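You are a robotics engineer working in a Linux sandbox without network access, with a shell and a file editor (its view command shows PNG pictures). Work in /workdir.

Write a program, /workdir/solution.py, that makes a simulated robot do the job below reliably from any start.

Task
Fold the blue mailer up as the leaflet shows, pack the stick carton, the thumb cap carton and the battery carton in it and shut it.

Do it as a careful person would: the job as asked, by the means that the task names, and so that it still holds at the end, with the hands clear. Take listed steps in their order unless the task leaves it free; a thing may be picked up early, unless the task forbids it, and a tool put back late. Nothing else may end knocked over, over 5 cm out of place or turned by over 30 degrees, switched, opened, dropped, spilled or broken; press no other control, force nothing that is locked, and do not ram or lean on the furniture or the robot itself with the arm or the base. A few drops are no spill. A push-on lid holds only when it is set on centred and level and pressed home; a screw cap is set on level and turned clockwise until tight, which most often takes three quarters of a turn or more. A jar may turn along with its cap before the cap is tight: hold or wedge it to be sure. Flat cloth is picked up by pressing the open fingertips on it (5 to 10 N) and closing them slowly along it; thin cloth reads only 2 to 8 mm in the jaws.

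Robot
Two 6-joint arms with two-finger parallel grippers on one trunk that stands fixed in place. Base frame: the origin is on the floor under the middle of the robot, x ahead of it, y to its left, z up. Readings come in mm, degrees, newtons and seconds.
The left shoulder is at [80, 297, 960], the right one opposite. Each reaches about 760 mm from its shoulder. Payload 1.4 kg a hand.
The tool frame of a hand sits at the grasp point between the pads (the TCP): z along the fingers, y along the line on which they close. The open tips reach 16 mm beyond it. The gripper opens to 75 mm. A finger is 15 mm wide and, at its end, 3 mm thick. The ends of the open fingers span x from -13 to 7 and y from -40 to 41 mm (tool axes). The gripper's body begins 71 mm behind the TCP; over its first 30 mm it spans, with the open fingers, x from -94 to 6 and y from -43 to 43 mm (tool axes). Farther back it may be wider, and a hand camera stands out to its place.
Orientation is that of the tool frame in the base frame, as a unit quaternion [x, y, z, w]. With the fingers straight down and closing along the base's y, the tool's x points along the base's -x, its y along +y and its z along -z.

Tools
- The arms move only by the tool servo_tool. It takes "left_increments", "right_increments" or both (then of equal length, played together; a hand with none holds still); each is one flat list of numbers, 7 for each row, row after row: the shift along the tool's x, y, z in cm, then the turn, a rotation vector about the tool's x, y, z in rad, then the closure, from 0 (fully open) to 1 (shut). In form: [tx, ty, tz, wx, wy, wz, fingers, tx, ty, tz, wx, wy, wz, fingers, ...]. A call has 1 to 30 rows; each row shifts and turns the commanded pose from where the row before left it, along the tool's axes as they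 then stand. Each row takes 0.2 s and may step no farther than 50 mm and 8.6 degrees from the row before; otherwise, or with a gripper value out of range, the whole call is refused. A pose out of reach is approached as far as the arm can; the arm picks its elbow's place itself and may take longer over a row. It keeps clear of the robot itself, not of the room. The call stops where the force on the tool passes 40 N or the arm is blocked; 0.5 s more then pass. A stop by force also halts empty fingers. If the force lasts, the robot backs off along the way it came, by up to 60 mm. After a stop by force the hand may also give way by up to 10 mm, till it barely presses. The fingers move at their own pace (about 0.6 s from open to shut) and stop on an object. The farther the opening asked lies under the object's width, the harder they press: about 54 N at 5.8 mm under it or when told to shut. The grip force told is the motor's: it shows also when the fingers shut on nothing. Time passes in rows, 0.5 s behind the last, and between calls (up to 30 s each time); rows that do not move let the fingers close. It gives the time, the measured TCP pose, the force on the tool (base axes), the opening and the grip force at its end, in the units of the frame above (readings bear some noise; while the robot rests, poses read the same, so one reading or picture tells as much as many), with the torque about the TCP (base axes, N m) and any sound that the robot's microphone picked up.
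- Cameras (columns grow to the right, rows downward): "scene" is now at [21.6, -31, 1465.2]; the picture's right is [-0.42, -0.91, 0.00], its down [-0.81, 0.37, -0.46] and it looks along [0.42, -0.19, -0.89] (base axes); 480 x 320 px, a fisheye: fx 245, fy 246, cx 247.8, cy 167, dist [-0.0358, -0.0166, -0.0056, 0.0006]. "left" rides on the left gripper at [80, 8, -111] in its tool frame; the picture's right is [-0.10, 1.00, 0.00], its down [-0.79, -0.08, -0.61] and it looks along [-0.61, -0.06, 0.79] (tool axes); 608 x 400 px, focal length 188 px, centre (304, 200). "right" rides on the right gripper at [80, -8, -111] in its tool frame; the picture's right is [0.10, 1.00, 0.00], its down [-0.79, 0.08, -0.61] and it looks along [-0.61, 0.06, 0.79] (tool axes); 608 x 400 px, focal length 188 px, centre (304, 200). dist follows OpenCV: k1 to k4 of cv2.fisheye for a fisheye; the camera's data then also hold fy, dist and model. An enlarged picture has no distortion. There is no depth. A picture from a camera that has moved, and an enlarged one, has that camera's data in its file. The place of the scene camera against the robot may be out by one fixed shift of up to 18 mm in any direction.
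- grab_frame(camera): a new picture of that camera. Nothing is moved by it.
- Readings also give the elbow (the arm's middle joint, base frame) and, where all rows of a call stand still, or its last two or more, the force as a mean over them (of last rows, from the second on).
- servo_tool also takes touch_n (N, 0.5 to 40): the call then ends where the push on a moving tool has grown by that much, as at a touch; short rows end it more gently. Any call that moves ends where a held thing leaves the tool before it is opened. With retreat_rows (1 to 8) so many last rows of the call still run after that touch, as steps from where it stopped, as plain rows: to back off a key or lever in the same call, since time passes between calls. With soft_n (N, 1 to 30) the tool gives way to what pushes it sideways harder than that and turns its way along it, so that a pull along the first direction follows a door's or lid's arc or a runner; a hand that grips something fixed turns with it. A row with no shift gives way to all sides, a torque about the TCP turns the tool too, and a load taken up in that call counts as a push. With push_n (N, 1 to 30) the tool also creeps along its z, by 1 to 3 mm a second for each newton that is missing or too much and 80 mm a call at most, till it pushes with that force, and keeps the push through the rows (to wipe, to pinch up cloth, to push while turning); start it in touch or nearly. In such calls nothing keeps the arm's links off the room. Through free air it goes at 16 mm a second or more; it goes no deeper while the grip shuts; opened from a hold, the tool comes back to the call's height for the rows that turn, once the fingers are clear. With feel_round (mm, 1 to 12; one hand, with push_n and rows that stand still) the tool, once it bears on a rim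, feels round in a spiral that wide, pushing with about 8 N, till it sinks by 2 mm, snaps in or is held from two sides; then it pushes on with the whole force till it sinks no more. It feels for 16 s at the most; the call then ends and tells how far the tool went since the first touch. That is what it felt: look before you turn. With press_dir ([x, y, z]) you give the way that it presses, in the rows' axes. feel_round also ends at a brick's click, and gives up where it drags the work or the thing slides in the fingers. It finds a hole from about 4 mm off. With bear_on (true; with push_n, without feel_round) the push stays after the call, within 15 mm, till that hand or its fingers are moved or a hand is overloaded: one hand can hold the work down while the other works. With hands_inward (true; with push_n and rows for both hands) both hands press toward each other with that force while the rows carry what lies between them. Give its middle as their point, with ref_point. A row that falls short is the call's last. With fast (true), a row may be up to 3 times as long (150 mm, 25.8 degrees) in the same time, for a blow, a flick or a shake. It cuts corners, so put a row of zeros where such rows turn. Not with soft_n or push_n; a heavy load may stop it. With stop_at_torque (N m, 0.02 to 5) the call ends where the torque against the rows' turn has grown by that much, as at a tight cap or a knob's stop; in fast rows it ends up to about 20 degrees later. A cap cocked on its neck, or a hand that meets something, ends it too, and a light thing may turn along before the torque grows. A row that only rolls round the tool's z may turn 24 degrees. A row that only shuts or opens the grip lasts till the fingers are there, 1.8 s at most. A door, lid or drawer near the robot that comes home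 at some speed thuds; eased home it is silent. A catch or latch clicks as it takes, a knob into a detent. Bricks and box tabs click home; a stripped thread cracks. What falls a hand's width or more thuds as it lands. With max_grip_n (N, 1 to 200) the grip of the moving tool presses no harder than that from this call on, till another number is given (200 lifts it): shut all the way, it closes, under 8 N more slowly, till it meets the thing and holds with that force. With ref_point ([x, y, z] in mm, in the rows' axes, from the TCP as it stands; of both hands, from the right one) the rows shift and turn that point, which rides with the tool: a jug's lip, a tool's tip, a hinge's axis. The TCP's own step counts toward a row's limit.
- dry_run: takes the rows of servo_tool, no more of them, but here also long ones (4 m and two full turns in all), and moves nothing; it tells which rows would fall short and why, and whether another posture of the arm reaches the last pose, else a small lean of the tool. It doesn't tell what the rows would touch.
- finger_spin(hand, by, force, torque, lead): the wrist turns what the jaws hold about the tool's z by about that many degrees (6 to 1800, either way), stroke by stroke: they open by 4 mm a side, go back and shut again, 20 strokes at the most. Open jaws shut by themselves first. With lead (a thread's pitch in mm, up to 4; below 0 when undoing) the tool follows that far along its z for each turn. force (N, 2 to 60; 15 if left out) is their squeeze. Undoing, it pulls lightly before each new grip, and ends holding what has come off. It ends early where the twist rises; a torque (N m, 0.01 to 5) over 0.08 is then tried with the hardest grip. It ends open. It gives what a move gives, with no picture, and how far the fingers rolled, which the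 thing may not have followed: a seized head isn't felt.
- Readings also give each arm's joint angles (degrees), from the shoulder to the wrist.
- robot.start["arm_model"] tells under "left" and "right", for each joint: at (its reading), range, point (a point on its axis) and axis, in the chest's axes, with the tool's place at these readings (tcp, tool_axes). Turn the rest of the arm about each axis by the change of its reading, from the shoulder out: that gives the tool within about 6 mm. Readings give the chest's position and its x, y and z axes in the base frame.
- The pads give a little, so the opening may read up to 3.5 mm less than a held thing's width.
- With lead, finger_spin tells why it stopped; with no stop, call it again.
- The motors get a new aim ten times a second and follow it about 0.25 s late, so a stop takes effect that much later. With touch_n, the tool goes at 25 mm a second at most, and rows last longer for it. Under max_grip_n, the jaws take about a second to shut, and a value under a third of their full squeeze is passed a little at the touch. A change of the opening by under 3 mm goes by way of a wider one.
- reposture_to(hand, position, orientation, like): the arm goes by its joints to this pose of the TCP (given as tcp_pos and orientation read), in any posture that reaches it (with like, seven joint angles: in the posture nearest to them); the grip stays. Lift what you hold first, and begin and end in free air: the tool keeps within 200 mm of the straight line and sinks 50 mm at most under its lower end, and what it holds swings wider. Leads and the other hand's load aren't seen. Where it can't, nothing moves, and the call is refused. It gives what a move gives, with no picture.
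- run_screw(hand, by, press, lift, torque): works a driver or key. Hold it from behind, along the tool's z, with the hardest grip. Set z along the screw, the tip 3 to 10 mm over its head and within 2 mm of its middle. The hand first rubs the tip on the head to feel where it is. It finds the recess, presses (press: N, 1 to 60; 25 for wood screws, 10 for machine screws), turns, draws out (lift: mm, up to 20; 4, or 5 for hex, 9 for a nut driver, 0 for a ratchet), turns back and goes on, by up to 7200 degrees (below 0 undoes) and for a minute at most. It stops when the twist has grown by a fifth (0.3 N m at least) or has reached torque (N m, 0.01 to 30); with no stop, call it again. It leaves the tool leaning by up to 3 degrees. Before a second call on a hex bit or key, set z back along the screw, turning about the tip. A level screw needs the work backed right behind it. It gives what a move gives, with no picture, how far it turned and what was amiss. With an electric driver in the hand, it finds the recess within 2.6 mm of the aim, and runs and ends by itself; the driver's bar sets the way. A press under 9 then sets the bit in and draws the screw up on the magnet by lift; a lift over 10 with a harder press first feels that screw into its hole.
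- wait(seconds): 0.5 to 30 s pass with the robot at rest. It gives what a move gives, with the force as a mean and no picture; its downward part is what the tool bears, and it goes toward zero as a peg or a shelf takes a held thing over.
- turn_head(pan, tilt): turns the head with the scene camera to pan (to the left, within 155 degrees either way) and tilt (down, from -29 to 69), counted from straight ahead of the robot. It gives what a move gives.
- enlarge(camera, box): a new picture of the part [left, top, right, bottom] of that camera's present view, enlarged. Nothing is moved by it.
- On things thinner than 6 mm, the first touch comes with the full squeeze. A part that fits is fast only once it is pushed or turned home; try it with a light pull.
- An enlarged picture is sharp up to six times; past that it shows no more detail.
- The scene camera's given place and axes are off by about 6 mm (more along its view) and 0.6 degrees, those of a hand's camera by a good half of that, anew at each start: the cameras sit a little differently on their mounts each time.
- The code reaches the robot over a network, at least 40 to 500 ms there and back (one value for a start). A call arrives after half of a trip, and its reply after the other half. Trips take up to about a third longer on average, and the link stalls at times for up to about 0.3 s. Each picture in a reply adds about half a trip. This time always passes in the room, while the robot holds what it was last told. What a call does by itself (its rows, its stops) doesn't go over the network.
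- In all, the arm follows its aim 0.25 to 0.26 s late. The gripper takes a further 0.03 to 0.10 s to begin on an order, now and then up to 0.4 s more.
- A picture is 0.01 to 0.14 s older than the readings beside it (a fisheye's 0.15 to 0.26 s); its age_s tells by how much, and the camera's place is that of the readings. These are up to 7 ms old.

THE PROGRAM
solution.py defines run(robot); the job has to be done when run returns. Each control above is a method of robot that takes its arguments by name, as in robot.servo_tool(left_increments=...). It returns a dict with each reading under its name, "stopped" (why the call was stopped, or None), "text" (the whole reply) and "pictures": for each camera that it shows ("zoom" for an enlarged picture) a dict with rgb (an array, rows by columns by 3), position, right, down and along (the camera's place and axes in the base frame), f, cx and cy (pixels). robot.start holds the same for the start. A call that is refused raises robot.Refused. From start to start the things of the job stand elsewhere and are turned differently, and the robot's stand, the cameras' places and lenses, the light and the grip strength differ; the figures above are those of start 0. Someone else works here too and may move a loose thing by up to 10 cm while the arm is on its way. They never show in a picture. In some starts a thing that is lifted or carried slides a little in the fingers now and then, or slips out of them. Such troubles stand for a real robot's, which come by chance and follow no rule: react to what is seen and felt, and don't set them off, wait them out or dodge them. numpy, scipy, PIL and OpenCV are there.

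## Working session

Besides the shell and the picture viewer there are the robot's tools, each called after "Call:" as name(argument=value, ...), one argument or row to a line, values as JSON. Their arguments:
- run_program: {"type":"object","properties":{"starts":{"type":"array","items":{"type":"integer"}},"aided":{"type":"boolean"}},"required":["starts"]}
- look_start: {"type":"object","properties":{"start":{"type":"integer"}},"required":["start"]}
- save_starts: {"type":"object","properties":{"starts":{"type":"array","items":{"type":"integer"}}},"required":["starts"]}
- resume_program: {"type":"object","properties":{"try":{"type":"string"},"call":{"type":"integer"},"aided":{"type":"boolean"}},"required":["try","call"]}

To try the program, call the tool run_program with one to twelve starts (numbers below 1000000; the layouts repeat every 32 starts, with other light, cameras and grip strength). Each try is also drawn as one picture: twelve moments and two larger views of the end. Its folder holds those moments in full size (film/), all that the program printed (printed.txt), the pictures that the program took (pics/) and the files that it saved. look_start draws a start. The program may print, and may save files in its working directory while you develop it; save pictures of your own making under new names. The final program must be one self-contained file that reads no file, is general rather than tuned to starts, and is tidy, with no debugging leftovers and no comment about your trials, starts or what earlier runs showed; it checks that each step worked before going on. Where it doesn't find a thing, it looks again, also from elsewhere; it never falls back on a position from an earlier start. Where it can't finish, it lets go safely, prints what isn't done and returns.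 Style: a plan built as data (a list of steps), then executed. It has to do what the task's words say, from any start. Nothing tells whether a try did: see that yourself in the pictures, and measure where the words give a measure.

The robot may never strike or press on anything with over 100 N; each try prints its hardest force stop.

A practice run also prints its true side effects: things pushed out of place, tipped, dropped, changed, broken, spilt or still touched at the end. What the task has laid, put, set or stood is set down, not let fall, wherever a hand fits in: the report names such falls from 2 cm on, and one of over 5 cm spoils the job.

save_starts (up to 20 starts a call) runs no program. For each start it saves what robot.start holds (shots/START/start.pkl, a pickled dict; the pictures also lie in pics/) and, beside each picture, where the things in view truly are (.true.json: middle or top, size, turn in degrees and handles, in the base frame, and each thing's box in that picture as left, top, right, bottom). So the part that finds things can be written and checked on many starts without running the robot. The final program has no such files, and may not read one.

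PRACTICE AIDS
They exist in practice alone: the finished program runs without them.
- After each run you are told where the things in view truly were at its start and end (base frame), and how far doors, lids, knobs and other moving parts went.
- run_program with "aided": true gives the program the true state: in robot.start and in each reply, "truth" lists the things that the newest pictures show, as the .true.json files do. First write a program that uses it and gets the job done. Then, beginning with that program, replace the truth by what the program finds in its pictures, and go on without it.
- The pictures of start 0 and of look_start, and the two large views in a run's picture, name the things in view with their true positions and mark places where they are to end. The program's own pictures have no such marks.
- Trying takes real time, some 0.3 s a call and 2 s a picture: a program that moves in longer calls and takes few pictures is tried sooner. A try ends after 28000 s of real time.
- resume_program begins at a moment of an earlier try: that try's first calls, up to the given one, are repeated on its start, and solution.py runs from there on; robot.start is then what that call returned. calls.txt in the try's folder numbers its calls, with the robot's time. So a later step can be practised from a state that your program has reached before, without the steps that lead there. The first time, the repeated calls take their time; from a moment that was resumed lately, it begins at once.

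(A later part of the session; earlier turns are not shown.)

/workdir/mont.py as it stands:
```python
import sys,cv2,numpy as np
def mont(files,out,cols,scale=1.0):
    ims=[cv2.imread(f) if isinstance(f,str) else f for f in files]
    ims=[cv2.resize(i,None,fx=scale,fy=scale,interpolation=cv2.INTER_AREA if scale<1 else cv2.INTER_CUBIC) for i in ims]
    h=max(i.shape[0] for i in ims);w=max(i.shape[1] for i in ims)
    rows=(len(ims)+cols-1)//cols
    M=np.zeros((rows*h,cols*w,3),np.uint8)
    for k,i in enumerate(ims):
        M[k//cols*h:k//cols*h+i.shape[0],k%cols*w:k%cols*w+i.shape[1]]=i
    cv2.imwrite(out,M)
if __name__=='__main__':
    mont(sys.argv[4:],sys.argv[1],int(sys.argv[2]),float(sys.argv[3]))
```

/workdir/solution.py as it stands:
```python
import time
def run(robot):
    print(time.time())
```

View /tmp/m.png

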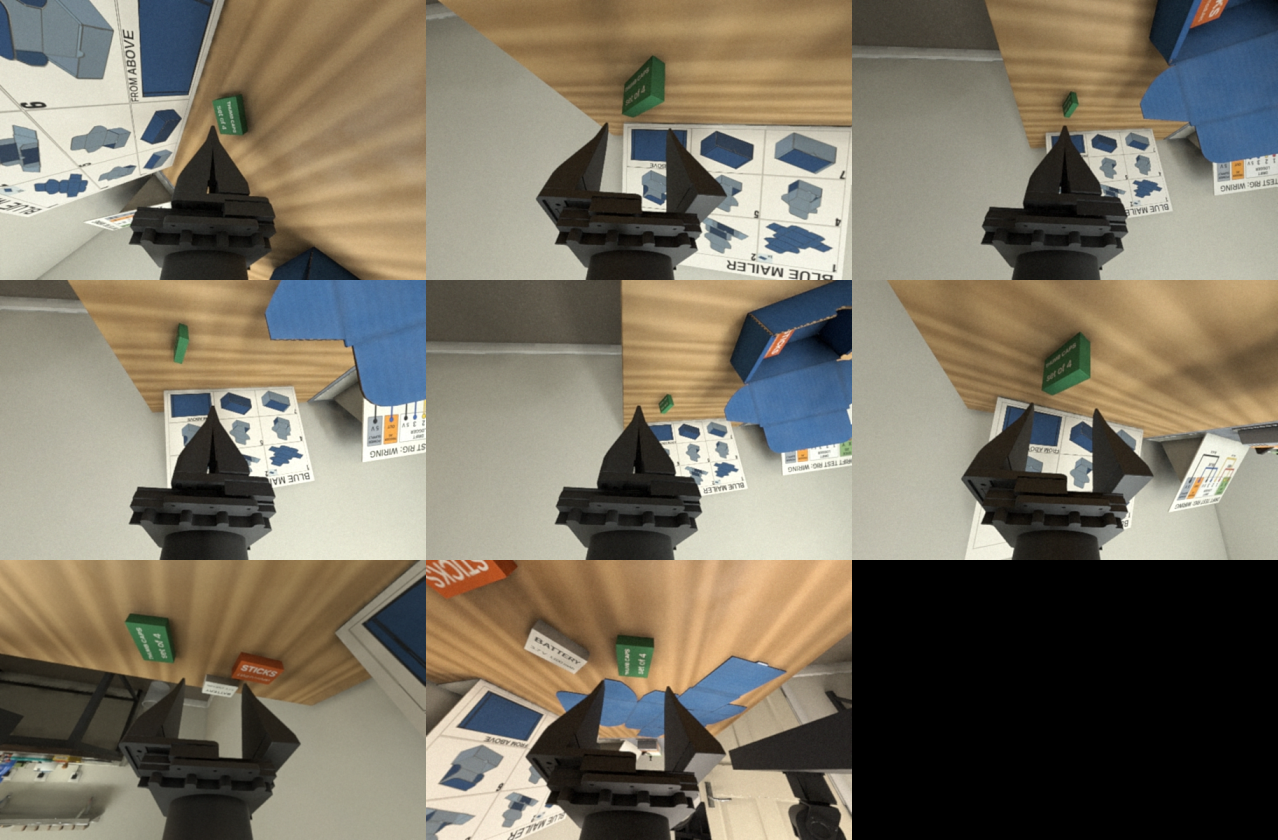

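```bash
cd /workdir; P=runs/101_start0/pics; python3 mont.py /tmp/m.png 4 0.7 $P/373_scene.png $P/379_scene.png $P/374_zoom.png $P/380_zoom.png; time python3 fake.py 0:21 | cut -c1-220; grep -l draw_near runs/*/log.txt
```

```text
   resync right [array([ 0.00000000e+00,  0.00000000e+00, -1.13686838e-13]), array([ 0.00000000e+00,  0.00000000e+00, -1.13686838e-13])] [[-0.0, 0.0, -0.0], [-0.0, 0.0, -0.0]]
   resync left [array([ 0.00000000e+00,  0.00000000e+00, -1.13686838e-13]), array([ 0.00000000e+00,  0.00000000e+00, -1.13686838e-13])] [[0.0, -0.0, 0.0], [0.0, -0.0, 0.0]]
0 c:o(506, -224) c:w(500, -164) | | d:g(551, -104)
   resync right [array([ 0.00000000e+00,  0.00000000e+00, -1.13686838e-13]), array([ 0.00000000e+00,  0.00000000e+00, -1.13686838e-13])] [[-0.0, 0.0, -0.0], [-0.0, 0.0, -0.0]]
   resync left [array([-5.68434189e-14, -5.68434189e-14, -1.13686838e-13]), array([-5.68434189e-14, -5.68434189e-14, -1.13686838e-13])] [[0.0, 0.0, 0.0], [0.0, 0.0, 0.0]]
1 c:g(590, -140) c:w(656, -140) c:o(506, -140) | |
   resync right [array([ 0.00000000e+00,  0.00000000e+00, -1.13686838e-13]), array([ 0.00000000e+00,  0.00000000e+00, -1.13686838e-13])] [[-0.0, -0.0, -0.0], [-0.0, -0.0, -0.0]]
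   resync left [array([ 0.00000000e+00,  0.00000000e+00, -1.13686838e-13]), array([ 0.00000000e+00,  0.00000000e+00, -1.13686838e-13])] [[0.0, -0.0, 0.0], [0.0, -0.0, 0.0]]
2 c:o(506, -254) | |
   resync right [array([ 0.00000000e+00,  0.00000000e+00, -1.13686838e-13]), array([ 0.00000000e+00,  0.00000000e+00, -1.13686838e-13])] [[-0.0, -0.0, -0.0], [-0.0, -0.0, -0.0]]
   resync left [array([ 0.00000000e+00,  0.00000000e+00, -1.13686838e-13]), array([ 0.00000000e+00,  0.00000000e+00, -1.13686838e-13])] [[0.0, -0.0, 0.0], [0.0, -0.0, 0.0]]
3 c:w(504, -214) c:g(516, -142) c:o(576, -214) | |
   resync right [array([-5.68434189e-14,  5.68434189e-14, -1.13686838e-13]), array([-5.68434189e-14,  5.68434189e-14, -1.13686838e-13])] [[-0.0, 0.0, -0.0], [-0.0, 0.0, -0.0]]
   resync left [array([ 0.00000000e+00,  0.00000000e+00, -1.13686838e-13]), array([ 0.00000000e+00,  0.00000000e+00, -1.13686838e-13])] [[0.0, -0.0, 0.0], [0.0, -0.0, 0.0]]
4 c:o(514, -168) d:g(567, -77) c:g(580, -168) d:w(610, 11) c:w(646, -168) | |
   resync right [array([-5.68434189e-14,  5.68434189e-14, -1.13686838e-13]), array([-5.68434189e-14,  5.68434189e-14, -1.13686838e-13])] [[-0.0, 0.0, -0.0], [-0.0, 0.0, -0.0]]
   resync left [array([-5.68434189e-14, -5.68434189e-14, -1.13686838e-13]), array([-5.68434189e-14, -5.68434189e-14, -1.13686838e-13])] [[0.0, 0.0, 0.0], [0.0, 0.0, 0.0]]
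5 c:w(502, -208) c:g(502, -136) c:o(574, -208) | |
   resync right [array([ 0.00000000e+00,  0.00000000e+00, -1.13686838e-13]), array([ 0.00000000e+00,  0.00000000e+00, -1.13686838e-13])] [[-0.0, 0.0, -0.0], [-0.0, 0.0, -0.0]]
   resync left [array([ 0.00000000e+00,  0.00000000e+00, -1.13686838e-13]), array([ 0.00000000e+00,  0.00000000e+00, -1.13686838e-13])] [[0.0, -0.0, 0.0], [0.0, -0.0, 0.0]]
6 c:o(526, -206) c:g(532, -134) c:w(598, -206) | |
   resync right [array([ 0.00000000e+00,  0.00000000e+00, -1.13686838e-13]), array([ 0.00000000e+00,  0.00000000e+00, -1.13686838e-13])] [[-0.0, -0.0, -0.0], [-0.0, -0.0, -0.0]]
   resync left [array([ 0.00000000e+00,  0.00000000e+00, -1.13686838e-13]), array([ 0.00000000e+00,  0.00000000e+00, -1.13686838e-13])] [[0.0, -0.0, 0.0], [0.0, -0.0, 0.0]]
7 c:w(502, -174) c:o(574, -174) c:g(604, -102) | |
   resync right [array([ 0.00000000e+00,  0.00000000e+00, -1.13686838e-13]), array([ 0.00000000e+00,  0.00000000e+00, -1.13686838e-13])] [[-0.0, 0.0, -0.0], [-0.0, 0.0, -0.0]]
   resync left [array([ 0.00000000e+00,  0.00000000e+00, -1.13686838e-13]), array([ 0.00000000e+00,  0.00000000e+00, -1.13686838e-13])] [[0.0, -0.0, 0.0], [0.0, -0.0, 0.0]]
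8 c:w(500, -156) c:g(566, -156) c:o(638, -156) | |
   resync right [array([-5.68434189e-14,  5.68434189e-14, -1.13686838e-13]), array([-5.68434189e-14,  5.68434189e-14, -1.13686838e-13])] [[-0.0, 0.0, -0.0], [-0.0, 0.0, -0.0]]
   resync left [array([ 0.00000000e+00,  0.00000000e+00, -1.13686838e-13]), array([ 0.00000000e+00,  0.00000000e+00, -1.13686838e-13])] [[0.0, 0.0, 0.0], [0.0, 0.0, 0.0]]
9 c:o(508, -168) c:w(574, -168) d:g(575, -29) c:g(640, -168) | |
   resync right [array([ 0.00000000e+00,  0.00000000e+00, -1.13686838e-13]), array([ 0.00000000e+00,  0.00000000e+00, -1.13686838e-13])] [[-0.0, 0.0, -0.0], [-0.0, 0.0, -0.0]]
   resync left [array([ 0.00000000e+00,  0.00000000e+00, -1.13686838e-13]), array([ 0.00000000e+00,  0.00000000e+00, -1.13686838e-13])] [[0.0, 0.0, 0.0], [0.0, 0.0, 0.0]]
10 c:o(512, -88) c:w(584, -88) d:g(564, 22) c:g(650, -88) | |
   resync right [array([ 0.00000000e+00,  0.00000000e+00, -1.13686838e-13]), array([ 0.00000000e+00,  0.00000000e+00, -1.13686838e-13])] [[-0.0, -0.0, -0.0], [-0.0, -0.0, -0.0]]
   resync left [array([-5.68434189e-14, -5.68434189e-14, -1.13686838e-13]), array([-5.68434189e-14, -5.68434189e-14, -1.13686838e-13])] [[0.0, 0.0, 0.0], [0.0, 0.0, 0.0]]
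11 c:o(502, -300) c:w(502, -228) | |
   resync right [array([-5.68434189e-14,  5.68434189e-14, -1.13686838e-13]), array([-5.68434189e-14,  5.68434189e-14, -1.13686838e-13])] [[-0.0, 0.0, -0.0], [-0.0, 0.0, -0.0]]
   resync left [array([-5.68434189e-14, -5.68434189e-14, -1.13686838e-13]), array([-5.68434189e-14, -5.68434189e-14, -1.13686838e-13])] [[0.0, 0.0, 0.0], [0.0, 0.0, 0.0]]
12 c:o(622, -206) c:w(616, -122) | |
   resync right [array([-5.68434189e-14,  5.68434189e-14, -1.13686838e-13]), array([-5.68434189e-14,  5.68434189e-14, -1.13686838e-13])] [[-0.0, 0.0, -0.0], [-0.0, 0.0, -0.0]]
   resync left [array([-5.68434189e-14, -5.68434189e-14, -1.13686838e-13]), array([-5.68434189e-14, -5.68434189e-14, -1.13686838e-13])] [[0.0, 0.0, 0.0], [0.0, 0.0, 0.0]]
13 c:g(500, -156) c:w(566, -156) d:o(437, -19) c:o(638, -156) | |
   resync right [array([ 0.00000000e+00,  0.00000000e+00, -1.13686838e-13]), array([ 0.00000000e+00,  0.00000000e+00, -1.13686838e-13])] [[-0.0, 0.0, -0.0], [-0.0, 0.0, -0.0]]
   resync left [array([ 0.00000000e+00,  0.00000000e+00, -1.13686838e-13]), array([ 0.00000000e+00,  0.00000000e+00, -1.13686838e-13])] [[0.0, -0.0, 0.0], [0.0, -0.0, 0.0]]
14 c:g(498, -216) c:w(504, -144) c:o(570, -216) | |
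   resync right [array([ 0.00000000e+00,  0.00000000e+00, -1.13686838e-13]), array([ 0.00000000e+00,  0.00000000e+00, -1.13686838e-13])] [[-0.0, 0.0, -0.0], [-0.0, 0.0, -0.0]]
   resync left [array([ 0.00000000e+00,  0.00000000e+00, -1.13686838e-13]), array([ 0.00000000e+00,  0.00000000e+00, -1.13686838e-13])] [[0.0, 0.0, 0.0], [0.0, 0.0, 0.0]]
15 c:o(506, -212) | |
   resync right [array([ 0.00000000e+00,  0.00000000e+00, -1.13686838e-13]), array([ 0.00000000e+00,  0.00000000e+00, -1.13686838e-13])] [[-0.0, -0.0, -0.0], [-0.0, -0.0, -0.0]]
   resync left [array([-5.68434189e-14, -5.68434189e-14, -1.13686838e-13]), array([-5.68434189e-14, -5.68434189e-14, -1.13686838e-13])] [[0.0, 0.0, 0.0], [0.0, 0.0, 0.0]]
16 c:w(588, -270) | | d:o(609, -187)
   resync right [array([ 0.00000000e+00,  0.00000000e+00, -1.13686838e-13]), array([ 0.00000000e+00,  0.00000000e+00, -1.13686838e-13])] [[-0.0, 0.0, -0.0], [-0.0, 0.0, -0.0]]
   resync left [array([-5.68434189e-14, -5.68434189e-14, -1.13686838e-13]), array([-5.68434189e-14, -5.68434189e-14, -1.13686838e-13])] [[0.0, 0.0, 0.0], [0.0, 0.0, 0.0]]
17 c:w(514, -108) d:o(567, -3) c:o(586, -108) | |
   resync right [array([ 0.00000000e+00,  0.00000000e+00, -1.13686838e-13]), array([ 0.00000000e+00,  0.00000000e+00, -1.13686838e-13])] [[-0.0, -0.0, -0.0], [-0.0, -0.0, -0.0]]
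   resync left [array([ 0.00000000e+00,  0.00000000e+00, -1.13686838e-13]), array([ 0.00000000e+00,  0.00000000e+00, -1.13686838e-13])] [[0.0, 0.0, 0.0], [0.0, 0.0, 0.0]]
18 FAILED clear the cartons away there is no room for the cartons
18 17 roll the right wall over 119 rl=-44 [ 87. -15.  90.] q[ 37.  34. 118.  26.  81. -52.]
18 FAILED pack the third carton the thumb cap carton is out of reach
18 c:o(586, -94) | | d:w(585, -68)
   resync right [array([-5.68434189e-14,  5.68434189e-14, -1.13686838e-13]), array([-5.68434189e-14,  5.68434189e-14, -1.13686838e-13])] [[-0.0, 0.0, -0.0], [-0.0, 0.0, -0.0]]
   resync left [array([ 0.00000000e+00,  0.00000000e+00, -1.13686838e-13]), array([ 0.00000000e+00,  0.00000000e+00, -1.13686838e-13])] [[0.0, 0.0, 0.0], [0.0, 0.0, 0.0]]
19 c:o(506, -304) c:g(500, -220) | |
   resync right [array([ 0.00000000e+00,  0.00000000e+00, -1.13686838e-13]), array([ 0.00000000e+00,  0.00000000e+00, -1.13686838e-13])] [[-0.0, 0.0, -0.0], [-0.0, 0.0, -0.0]]
   resync left [array([ 0.00000000e+00,  0.00000000e+00, -1.13686838e-13]), array([ 0.00000000e+00,  0.00000000e+00, -1.13686838e-13])] [[0.0, -0.0, 0.0], [0.0, -0.0, 0.0]]
20 c:g(502, -142) c:o(574, -142) c:w(646, -142) | |
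   resync right [array([ 0.00000000e+00,  0.00000000e+00, -1.13686838e-13]), array([ 0.00000000e+00,  0.00000000e+00, -1.13686838e-13])] [[-0.0, 0.0, -0.0], [-0.0, 0.0, -0.0]]
   resync left [array([ 0.00000000e+00,  0.00000000e+00, -1.13686838e-13]), array([ 0.00000000e+00,  0.00000000e+00, -1.13686838e-13])] [[0.0, 0.0, 0.0], [0.0, 0.0, 0.0]]
21 c:w(620, -162) c:g(500, -174) c:o(614, -90) | |
   resync right [array([-5.68434189e-14,  5.68434189e-14, -1.13686838e-13]), array([-5.68434189e-14,  5.68434189e-14, -1.13686838e-13])] [[-0.0, 0.0, -0.0], [-0.0, 0.0, -0.0]]
   resync left [array([ 0.00000000e+00,  0.00000000e+00, -1.13686838e-13]), array([ 0.00000000e+00,  0.00000000e+00, -1.13686838e-13])] [[0.0, 0.0, 0.0], [0.0, 0.0, 0.0]]
22 c:o(586, -244) | |
   resync right [array([ 0.00000000e+00,  0.00000000e+00, -1.13686838e-13]), array([ 0.00000000e+00,  0.00000000e+00, -1.13686838e-13])] [[-0.0, -0.0, -0.0], [-0.0, -0.0, -0.0]]
   resync left [array([ 0.00000000e+00,  0.00000000e+00, -1.13686838e-13]), array([ 0.00000000e+00,  0.00000000e+00, -1.13686838e-13])] [[0.0, -0.0, 0.0], [0.0, -0.0, 0.0]]
23 | | d:g(585, -138)
   resync right [array([ 0.00000000e+00,  0.00000000e+00, -1.13686838e-13]), array([ 0.00000000e+00,  0.00000000e+00, -1.13686838e-13])] [[-0.0, -0.0, -0.0], [-0.0, -0.0, -0.0]]
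   resync left [array([ 0.00000000e+00,  0.00000000e+00, -1.13686838e-13]), array([ 0.00000000e+00,  0.00000000e+00, -1.13686838e-13])] [[0.0, 0.0, 0.0], [0.0, 0.0, 0.0]]
24 | |
   resync right [array([-5.68434189e-14,  5.68434189e-14, -1.13686838e-13]), array([-5.68434189e-14,  5.68434189e-14, -1.13686838e-13])] [[-0.0, 0.0, -0.0], [-0.0, 0.0, -0.0]]
   resync left [array([ 0.00000000e+00,  0.00000000e+00, -1.13686838e-13]), array([ 0.00000000e+00,  0.00000000e+00, -1.13686838e-13])] [[0.0, -0.0, 0.0], [0.0, -0.0, 0.0]]
25 c:g(502, -206) c:o(574, -206) | |
   resync right [array([ 0.00000000e+00,  0.00000000e+00, -1.13686838e-13]), array([ 0.00000000e+00,  0.00000000e+00, -1.13686838e-13])] [[-0.0, 0.0, -0.0], [-0.0, 0.0, -0.0]]
   resync left [array([ 0.00000000e+00,  0.00000000e+00, -1.13686838e-13]), array([ 0.00000000e+00,  0.00000000e+00, -1.13686838e-13])] [[0.0, -0.0, 0.0], [0.0, -0.0, 0.0]]
26 c:o(502, -202) c:w(574, -202) c:g(556, -130) | |
   resync right [array([ 0.00000000e+00,  0.00000000e+00, -1.13686838e-13]), array([ 0.00000000e+00,  0.00000000e+00, -1.13686838e-13])] [[-0.0, 0.0, -0.0], [-0.0, 0.0, -0.0]]
   resync left [array([ 0.00000000e+00,  0.00000000e+00, -1.13686838e-13]), array([ 0.00000000e+00,  0.00000000e+00, -1.13686838e-13])] [[0.0, 0.0, 0.0], [0.0, 0.0, 0.0]]
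27 c:o(504, -100) c:g(672, -88) | |
   resync right [array([-5.68434189e-14,  5.68434189e-14, -1.13686838e-13]), array([-5.68434189e-14,  5.68434189e-14, -1.13686838e-13])] [[-0.0, 0.0, -0.0], [-0.0, 0.0, -0.0]]
   resync left [array([-5.68434189e-14, -5.68434189e-14, -1.13686838e-13]), array([-5.68434189e-14, -5.68434189e-14, -1.13686838e-13])] [[0.0, 0.0, 0.0], [0.0, 0.0, 0.0]]
28 c:w(502, -296) c:o(538, -236) c:g(568, -308) | |
   resync right [array([ 0.00000000e+00,  0.00000000e+00, -1.13686838e-13]), array([ 0.00000000e+00,  0.00000000e+00, -1.13686838e-13])] [[-0.0, -0.0, -0.0], [-0.0, -0.0, -0.0]]
   resync left [array([ 0.00000000e+00,  0.00000000e+00, -1.13686838e-13]), array([ 0.00000000e+00,  0.00000000e+00, -1.13686838e-13])] [[0.0, -0.0, 0.0], [0.0, -0.0, 0.0]]
29 c:w(608, -240) c:o(608, -156) | |
   resync right [array([ 0.00000000e+00,  0.00000000e+00, -1.13686838e-13]), array([ 0.00000000e+00,  0.00000000e+00, -1.13686838e-13])] [[-0.0, -0.0, -0.0], [-0.0, -0.0, -0.0]]
   resync left [array([ 0.00000000e+00,  0.00000000e+00, -1.13686838e-13]), array([ 0.00000000e+00,  0.00000000e+00, -1.13686838e-13])] [[0.0, -0.0, 0.0], [0.0, -0.0, 0.0]]
30 c:o(502, -116) c:w(574, -116) c:g(640, -116) | |
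   resync right [array([ 0.00000000e+00,  0.00000000e+00, -1.13686838e-13]), array([ 0.00000000e+00,  0.00000000e+00, -1.13686838e-13])] [[-0.0, 0.0, -0.0], [-0.0, 0.0, -0.0]]
   resync left [array([-5.68434189e-14, -5.68434189e-14, -1.13686838e-13]), array([-5.68434189e-14, -5.68434189e-14, -1.13686838e-13])] [[0.0, 0.0, 0.0], [0.0, 0.0, 0.0]]
31 c:o(502, -158) c:g(574, -158) c:w(616, -86) | |
runs/079_start4/log.txt
runs/100_start10/log.txt
runs/100_start13/log.txt
runs/100_start9/log.txt
runs/101_start0/log.txt
runs/101_start10/log.txt
runs/101_start13/log.txt
runs/101_start16/log.txt
runs/101_start9/log.txt
real	2m12.638s
user	2m11.385s
sys	0m0.180s
```

View /tmp/m.png

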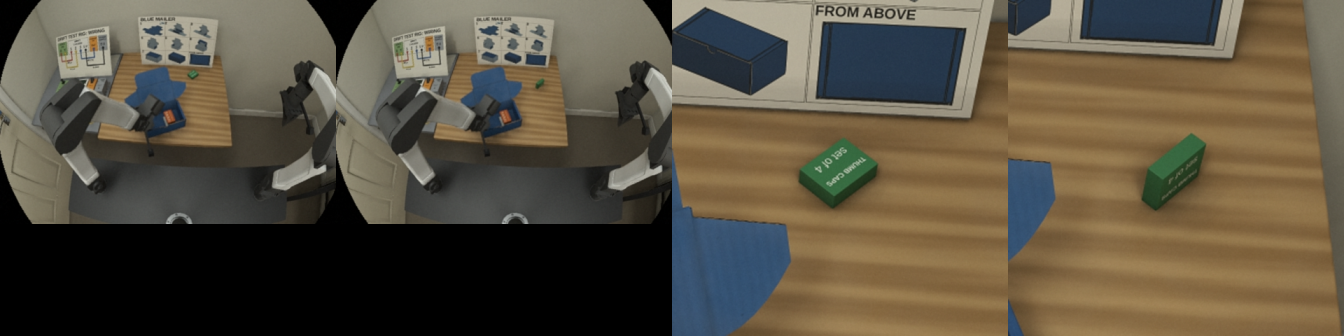

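```bash
cd /workdir; wc -l src/*; cat src/p0_geom* src/p1_arm*
```

```text
  104 src/dbg.py
  153 src/p0_geom.py
  214 src/p1_arm.py
  352 src/p2_vision.py
   44 src/p3_calib.py
  208 src/p4_job.py
  306 src/p5_flat.py
  402 src/p6_fold.py
  105 src/p7_plan.py
 1888 total
import itertools
import re

import cv2
import numpy as np
from scipy.optimize import least_squares
from scipy.spatial.transform import Rotation

HANDS = {"left": 1, "right": -1}
X, Y, Z = np.eye(3)


class Failed(Exception):
    """A step that could not be done."""


# ---------------------------------------------------------------- geometry

def vec(*values):
    return np.hstack(values).astype(float)


def unit(v):
    v = np.asarray(v, float)
    return v / np.linalg.norm(v)


def turn(rotvec):
    """Rotation matrix of a rotation vector in degrees."""
    return cv2.Rodrigues(np.radians(np.asarray(rotvec, float)))[0]


def turn_of(R):
    """Rotation vector, in degrees, of a rotation matrix."""
    return np.degrees(Rotation.from_matrix(R).as_rotvec())


def cos(deg):
    return np.cos(np.radians(deg))


def sin(deg):
    return np.sin(np.radians(deg))


def heading(v):
    return np.degrees(np.arctan2(v[1], v[0]))


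def wrap(deg, period=360):
    return (deg + period / 2) % period - period / 2


def lean(azimuth, tilt):
    """The downward direction, leant by tilt so that it points toward azimuth."""
    return vec(sin(tilt) * cos(azimuth), sin(tilt) * sin(azimuth), -cos(tilt))


def tool_axes(z, x):
    """Tool axes with the fingers along z and the camera's side toward x."""
    z = unit(z)
    y = unit(np.cross(z, x))
    return np.column_stack([np.cross(y, z), y, z])


class Frame:
    """A rigid placement: origin p and axes R."""

    def __init__(self, p=(0, 0, 0), R=np.eye(3)):
        self.p, self.R = np.array(p, float), np.array(R, float)

    def __call__(self, points):
        return np.asarray(points, float) @ self.R.T + self.p

    def __matmul__(self, other):
        return Frame(self(other.p), self.R @ other.R)

    def inverse(self):
        return Frame(-self.R.T @ self.p, self.R.T)

    def toward(self, other, share):
        return Frame(self.p + share * (other.p - self.p), self.R @ turn(share * turn_of(self.R.T @ other.R)))


def level_frame(x, y, z, yaw):
    return Frame((x, y, z), turn(Z * yaw))


# -------------------------------------------------------------- kinematics

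WRIST_TO_TCP = vec(44, 0, 166.3)
TIP = vec(0, 0, 16)
OPENING = 75.0


def shoulder(hand):
    return vec(60, 300 * HANDS[hand], 960)


def chain(hand, q):
    """Tool frame, joint points and joint axes at the angles q."""
    s = HANDS[hand]
    links = (((0, 0, 0), -s * Z, 0), ((20, 0, 0), Y, 0), ((0, 0, 264), Y, 0),
             ((-60, 0, 245), Y, 0), ((0, 0, 74), -s * X, 90), ((0, 0, 0), -s * Z, 0))
    p, R, points, axes = shoulder(hand), np.eye(3), [], []
    for angle, (link, axis, zero) in zip(q, links):
        p = p + R @ link
        points.append(p)
        axes.append(R @ axis)
        R = R @ turn(axis * (angle - zero))
    return Frame(p + R @ WRIST_TO_TCP, R), np.array(points), np.array(axes)


def solve_joints(hand, tool):
    """Joint angles for a tool frame, and how far (degrees) they stay from their limits."""
    s = HANDS[hand]
    wrist = tool(-WRIST_TO_TCP) - shoulder(hand)
    yaw = heading(wrist)
    M = turn(-Z * yaw) @ tool.R
    pitch = wrap(np.degrees(np.arctan2(M[0, 2], M[2, 2])) - 120) + 120
    side = -np.degrees(np.arcsin(np.clip(M[1, 2], -1, 1)))
    roll = np.degrees(np.arctan2(M[1, 0], M[1, 1]))
    r, z = np.hypot(*wrist[:2]) - 20 - 74 * sin(pitch), wrist[2] - 74 * cos(pitch)
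    upper, fore, span = 264.0, 252.24, np.hypot(r, z)
    bend = np.arccos(np.clip((span ** 2 - upper ** 2 - fore ** 2) / (2 * upper * fore), -1, 1))
    lift = np.degrees(np.arctan2(r, z) - np.arctan2(fore * np.sin(bend), upper + fore * np.cos(bend)))
    elbow = np.degrees(bend) + 13.76
    q = vec(-s * yaw, lift, elbow, pitch - lift - elbow, 90 - s * side, -s * roll)
    margin = min(88 - abs(q[3]), 88 - abs(side), 118 - abs(roll), 175 - elbow, (upper + fore - span) / 2)
    return q, margin


HAND_POINTS = np.array([(0, 0, 10), (88, 0, -124), (-70, 0, -85), (-44, 0, -130), (-20, 45, -65), (-20, -45, -65),
                        -WRIST_TO_TCP])
HAND_RADII = vec(0, 3, 24, 15, 0, 0, 15)


def chest_clearance(tool):
    """How far (mm) the hand stays from the robot's chest."""
    points = tool(HAND_POINTS)
    return (np.hypot(np.maximum(points[:, 0] - 135, 0), np.maximum(points[:, 2] - 875, 0)) - 42 - HAND_RADII).min()


def joint_torques(points, axes, at, force):
    return np.cross(axes, at - points) @ force / 1000


def gravity_torques(tool, points, axes):
    masses = ((1.5, points[1:3].mean(0), 2), (1.0, points[2:4].mean(0), 3), (0.45, points[3], 3),
              (0.4, points[4], 4), (0.7, tool((-40, 0, -95)), 6))
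    return sum(joint_torques(points, axes, at, -9.81 * kg * Z) * (np.arange(6) < n) for kg, at, n in masses)


# -------------------------------------------------------------------- arms

STIFFNESS = np.radians([80, 80, 80, 15, 10, 10])
TRAIL = vec(0.22, 0.75, 0.45, 0.33, 0.45, 0.38)
SAG = vec(0, 0.1, 0.1, 0.45, 0.15, 0)


class Aim:
    """A waypoint: a tool frame, the opening and the force that the fingertips are to give."""

    def __init__(self, tool, opening=0.0, force=(0, 0, 0), touch=TIP, step=None):
        self.tool, self.opening, self.force = tool, float(opening), np.array(force, float)
        self.touch, self.step = np.array(touch, float), step

    def slowly(self, step=4):
        return Aim(self.tool, self.opening, self.force, self.touch, step)

    def toward(self, other, share):
        return Aim(self.tool.toward(other.tool, share), self.opening + share * (other.opening - self.opening),
                   self.force + share * (other.force - self.force), self.touch + share * (other.touch - self.touch))

    def shifted(self, shift, force=(0, 0, 0)):
        return Aim(Frame(self.tool.p + shift, self.tool.R), self.opening, force, self.touch)

    def opened(self, opening):
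        return Aim(self.tool, opening, self.force, self.touch)


class Arm:
    """One arm: what it reads, what it was told, and how both differ from where it truly is."""

    def __init__(self, hand, reply):
        self.hand = hand
        self.errors, self.sightings = np.zeros(18), []
        self.read(reply)
        self.settle()

    def read(self, reply):
        self.reading = Frame(reply[self.hand + "_tcp_pos"],
                             Rotation.from_quat(reply[self.hand + "_orientation"]).as_matrix())
        self.opening = reply[self.hand + "_grip_width"]
        self.force = vec(reply[self.hand + "_wrist_force"])

    def settle(self):
        """Take the measured pose as the commanded one, as the robot does after a stop."""
        self.command = self.reading
        self.aim = Aim(self.tool, getattr(self, "aim", self).opening)
        self.joints = solve_joints(self.hand, self.reading)[0]
        self.slack, self.sure = np.zeros(6), False

    def base_error(self, errors):
        pivot = shoulder(self.hand)
        return Frame(pivot + errors[:3], turn(errors[3:6])) @ Frame(-pivot)

    def true_tool(self, reading, errors):
        q = solve_joints(self.hand, reading)[0]
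        q = q + errors[6:12] + SAG * gravity_torques(*chain(self.hand, q))
        return self.base_error(errors) @ chain(self.hand, q)[0]

    def mount_error(self, errors):
        return Frame(errors[12:15], turn(errors[15:18]))

    @property
    def tool(self):
        return self.true_tool(self.reading, self.errors)

    def camera_error(self):
        return self.tool @ self.mount_error(self.errors) @ self.reading.inverse()

    def joints_for(self, tool):
        q, margin = solve_joints(self.hand, self.base_error(self.errors).inverse() @ tool)
        return q - self.errors[6:12] - SAG * gravity_torques(*chain(self.hand, q)), margin

    def margin(self, aims):
        room = []
        for aim in aims:
            q, margin = self.joints_for(aim.tool)
            tool = chain(self.hand, q)[0]
            room.append(min(solve_joints(self.hand, tool)[1], chest_clearance(tool)) if margin > 0 else margin)
        return min(room)

    def swing(self, aim):
        """Waypoints to an aim along a straight line of the joints."""
        start, end = (solve_joints(self.hand, a.tool)[0] for a in (self.aim, aim))
        count = int(np.abs(end - start).max() / 6) + 1
        return [Aim(chain(self.hand, start + (end - start) * i / count)[0], aim.opening, step=45)
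                for i in range(1, count)] + [aim]

    def path(self, aims, usual):
        """The waypoints filled in so that no step is longer than step mm or 6 degrees."""
        filled, last = [], self.aim
        for aim in aims:
            step = aim.step or usual
            length = max(np.linalg.norm(aim.tool.p - last.tool.p) / step,
                         np.linalg.norm(turn_of(last.tool.R.T @ aim.tool.R)) / (step / 5.5 if step > 33 else min(6, step / 3)),
                         np.linalg.norm(aim.force - last.force) / 5)
            count = max(1, int(np.ceil(length - 1e-6)))
            filled += [last.toward(aim, (i + 1) / count) for i in range(count)]
            last = aim
        return filled

    def rows_to(self, aim):
        """Servo rows to one waypoint, leading the joints by their friction and by the wanted force."""
        q = self.joints_for(aim.tool)[0]
        tool, points, axes = chain(self.hand, q)
        self.slack = np.clip(self.slack + 2 * (q - self.joints), -TRAIL, TRAIL)
        lead = joint_torques(points, axes, tool(aim.touch), aim.force) / STIFFNESS
        goal = chain(self.hand, q + self.slack + lead)[0]
        size = max(np.linalg.norm(goal.p - self.command.p) / 48,
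                   np.linalg.norm(turn_of(self.command.R.T @ goal.R)) / 8.4)
        count, start, rows = max(1, int(np.ceil(size))), self.command, []
        for i in range(count):
            following = start.toward(goal, (i + 1) / count)
            step = self.command.inverse() @ following
            rows.append([*step.p / 10, *np.radians(turn_of(step.R)), np.clip(1 - aim.opening / OPENING, 0, 1)])
            self.command = following
        self.aim, self.joints = aim, q
        return rows


class Body:
    """The robot with both arms and its cameras."""

    def __init__(self, robot):
        self.robot = robot
        self.arms = {hand: Arm(hand, robot.start) for hand in HANDS}
        self.head_error = Frame()
        self.gains = {camera: np.ones(3) for camera in ("scene", *HANDS)}
        self.reply, self.wide, self.clicks = robot.start, None, 0

    def note(self, reply):
        self.reply = reply
        self.clicks += "heard: click" in reply["text"]
        for arm in self.arms.values():
            arm.read(reply)

    def wait(self, seconds):
        self.note(self.robot.wait(seconds=seconds))

    def move(self, ways, step=30, grip=None):
        """Play lists of waypoints together, one list for each hand named."""
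        paths = {hand: self.arms[hand].path(aims, step) for hand, aims in ways.items()}
        for _ in range(6):
            aims = {hand: arm.aim for hand, arm in self.arms.items()}
            reached = self.play(paths, grip)
            if reached is None:
                return
            for arm in self.arms.values():
                arm.settle()
            if "left the tool" not in (self.reply["stopped"] or ""):
                break
            paths = {hand: paths[hand][reached:] or paths[hand][-1:] if hand in paths else [aims[hand]]
                     for hand in HANDS}
        raise Failed(self.reply["stopped"] or "a pose was out of reach")

    def play(self, paths, grip):
        """Send the rows of these paths; the number of the waypoint at which the robot stopped, if it did."""
        rows, owners = {hand: [] for hand in paths}, []
        for i in range(max(map(len, paths.values()))):
            for hand, path in paths.items():
                rows[hand] += self.arms[hand].rows_to(path[min(i, len(path) - 1)])
            owners += [i] * (max(map(len, rows.values())) - len(owners))
            for played in rows.values():
                played += [[0] * 6 + played[-1][6:]] * (len(owners) - len(played))
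        for first in range(0, len(owners), 30):
            self.note(self.robot.servo_tool(**({"max_grip_n": grip} if grip else {}), **{
                hand + "_increments": [float(v) for row in played[first:first + 30] for v in row]
                for hand, played in rows.items()}))
            if self.reply["stopped"] or "out of reach" in self.reply["text"]:
                row = re.search(r"row (\d+)", self.reply["stopped"] or self.reply["text"])
                return owners[min(first + int(row[1]) - 1, len(owners) - 1)] if row else 0
        return None

    def find_command(self, hand):
        """After a stop the commanded pose is known only roughly: come to rest from two sides and correct it."""
        arm, misses = self.arms[hand], []
        here = arm.aim
        for swing in (1.5, -1.5):
            aside = Aim(chain(hand, solve_joints(hand, here.tool)[0] + swing)[0], here.opening)
            self.move({hand: [aside, aside, here, here]})
            misses.append(arm.reading @ chain(hand, arm.joints)[0].inverse())
        print("   resync", hand, [m(arm.reading.p) - arm.reading.p for m in misses], [turn_of(m.R).round(1).tolist() for m in misses])  # DBG
        arm.command, arm.sure = misses[0].toward(misses[1], 0.5) @ arm.command, True

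    def picture(self, camera):
        error = self.head_error if camera == "scene" else self.arms[camera].camera_error()
        return View(self.robot.grab_frame(camera=camera)["pictures"][camera], error, self.gains[camera])

    def balanced_picture(self, camera):
        """A picture of the blank, after which this camera's colours are balanced."""
        view = self.picture(camera)
        gain = view.card_gain()
        self.gains[camera] = self.gains[camera] * gain
        view.balance(gain)
        return view

    def face(self, pan, tilt):
        self.note(self.robot.turn_head(pan=pan, tilt=tilt))
        self.wide = self.balanced_picture("scene")

    def close_up(self, point, radius):
        """An enlarged picture from the head of what lies within radius of a point."""
        middle = self.wide.project(point)
        half = self.wide.f * radius / np.linalg.norm(point - self.wide.frame.p)
        height, width = self.wide.rgb.shape[:2]
        box = np.clip(vec(middle - half, middle + half), 0, (width, height) * 2)
        data = self.robot.enlarge(camera="scene", box=[int(v) for v in box])["pictures"]["zoom"]
        return View(data, self.head_error, self.gains["scene"])

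    def correct_head(self, change):
        self.head_error = change @ self.head_error
        self.wide.frame = change @ self.wide.frame
```

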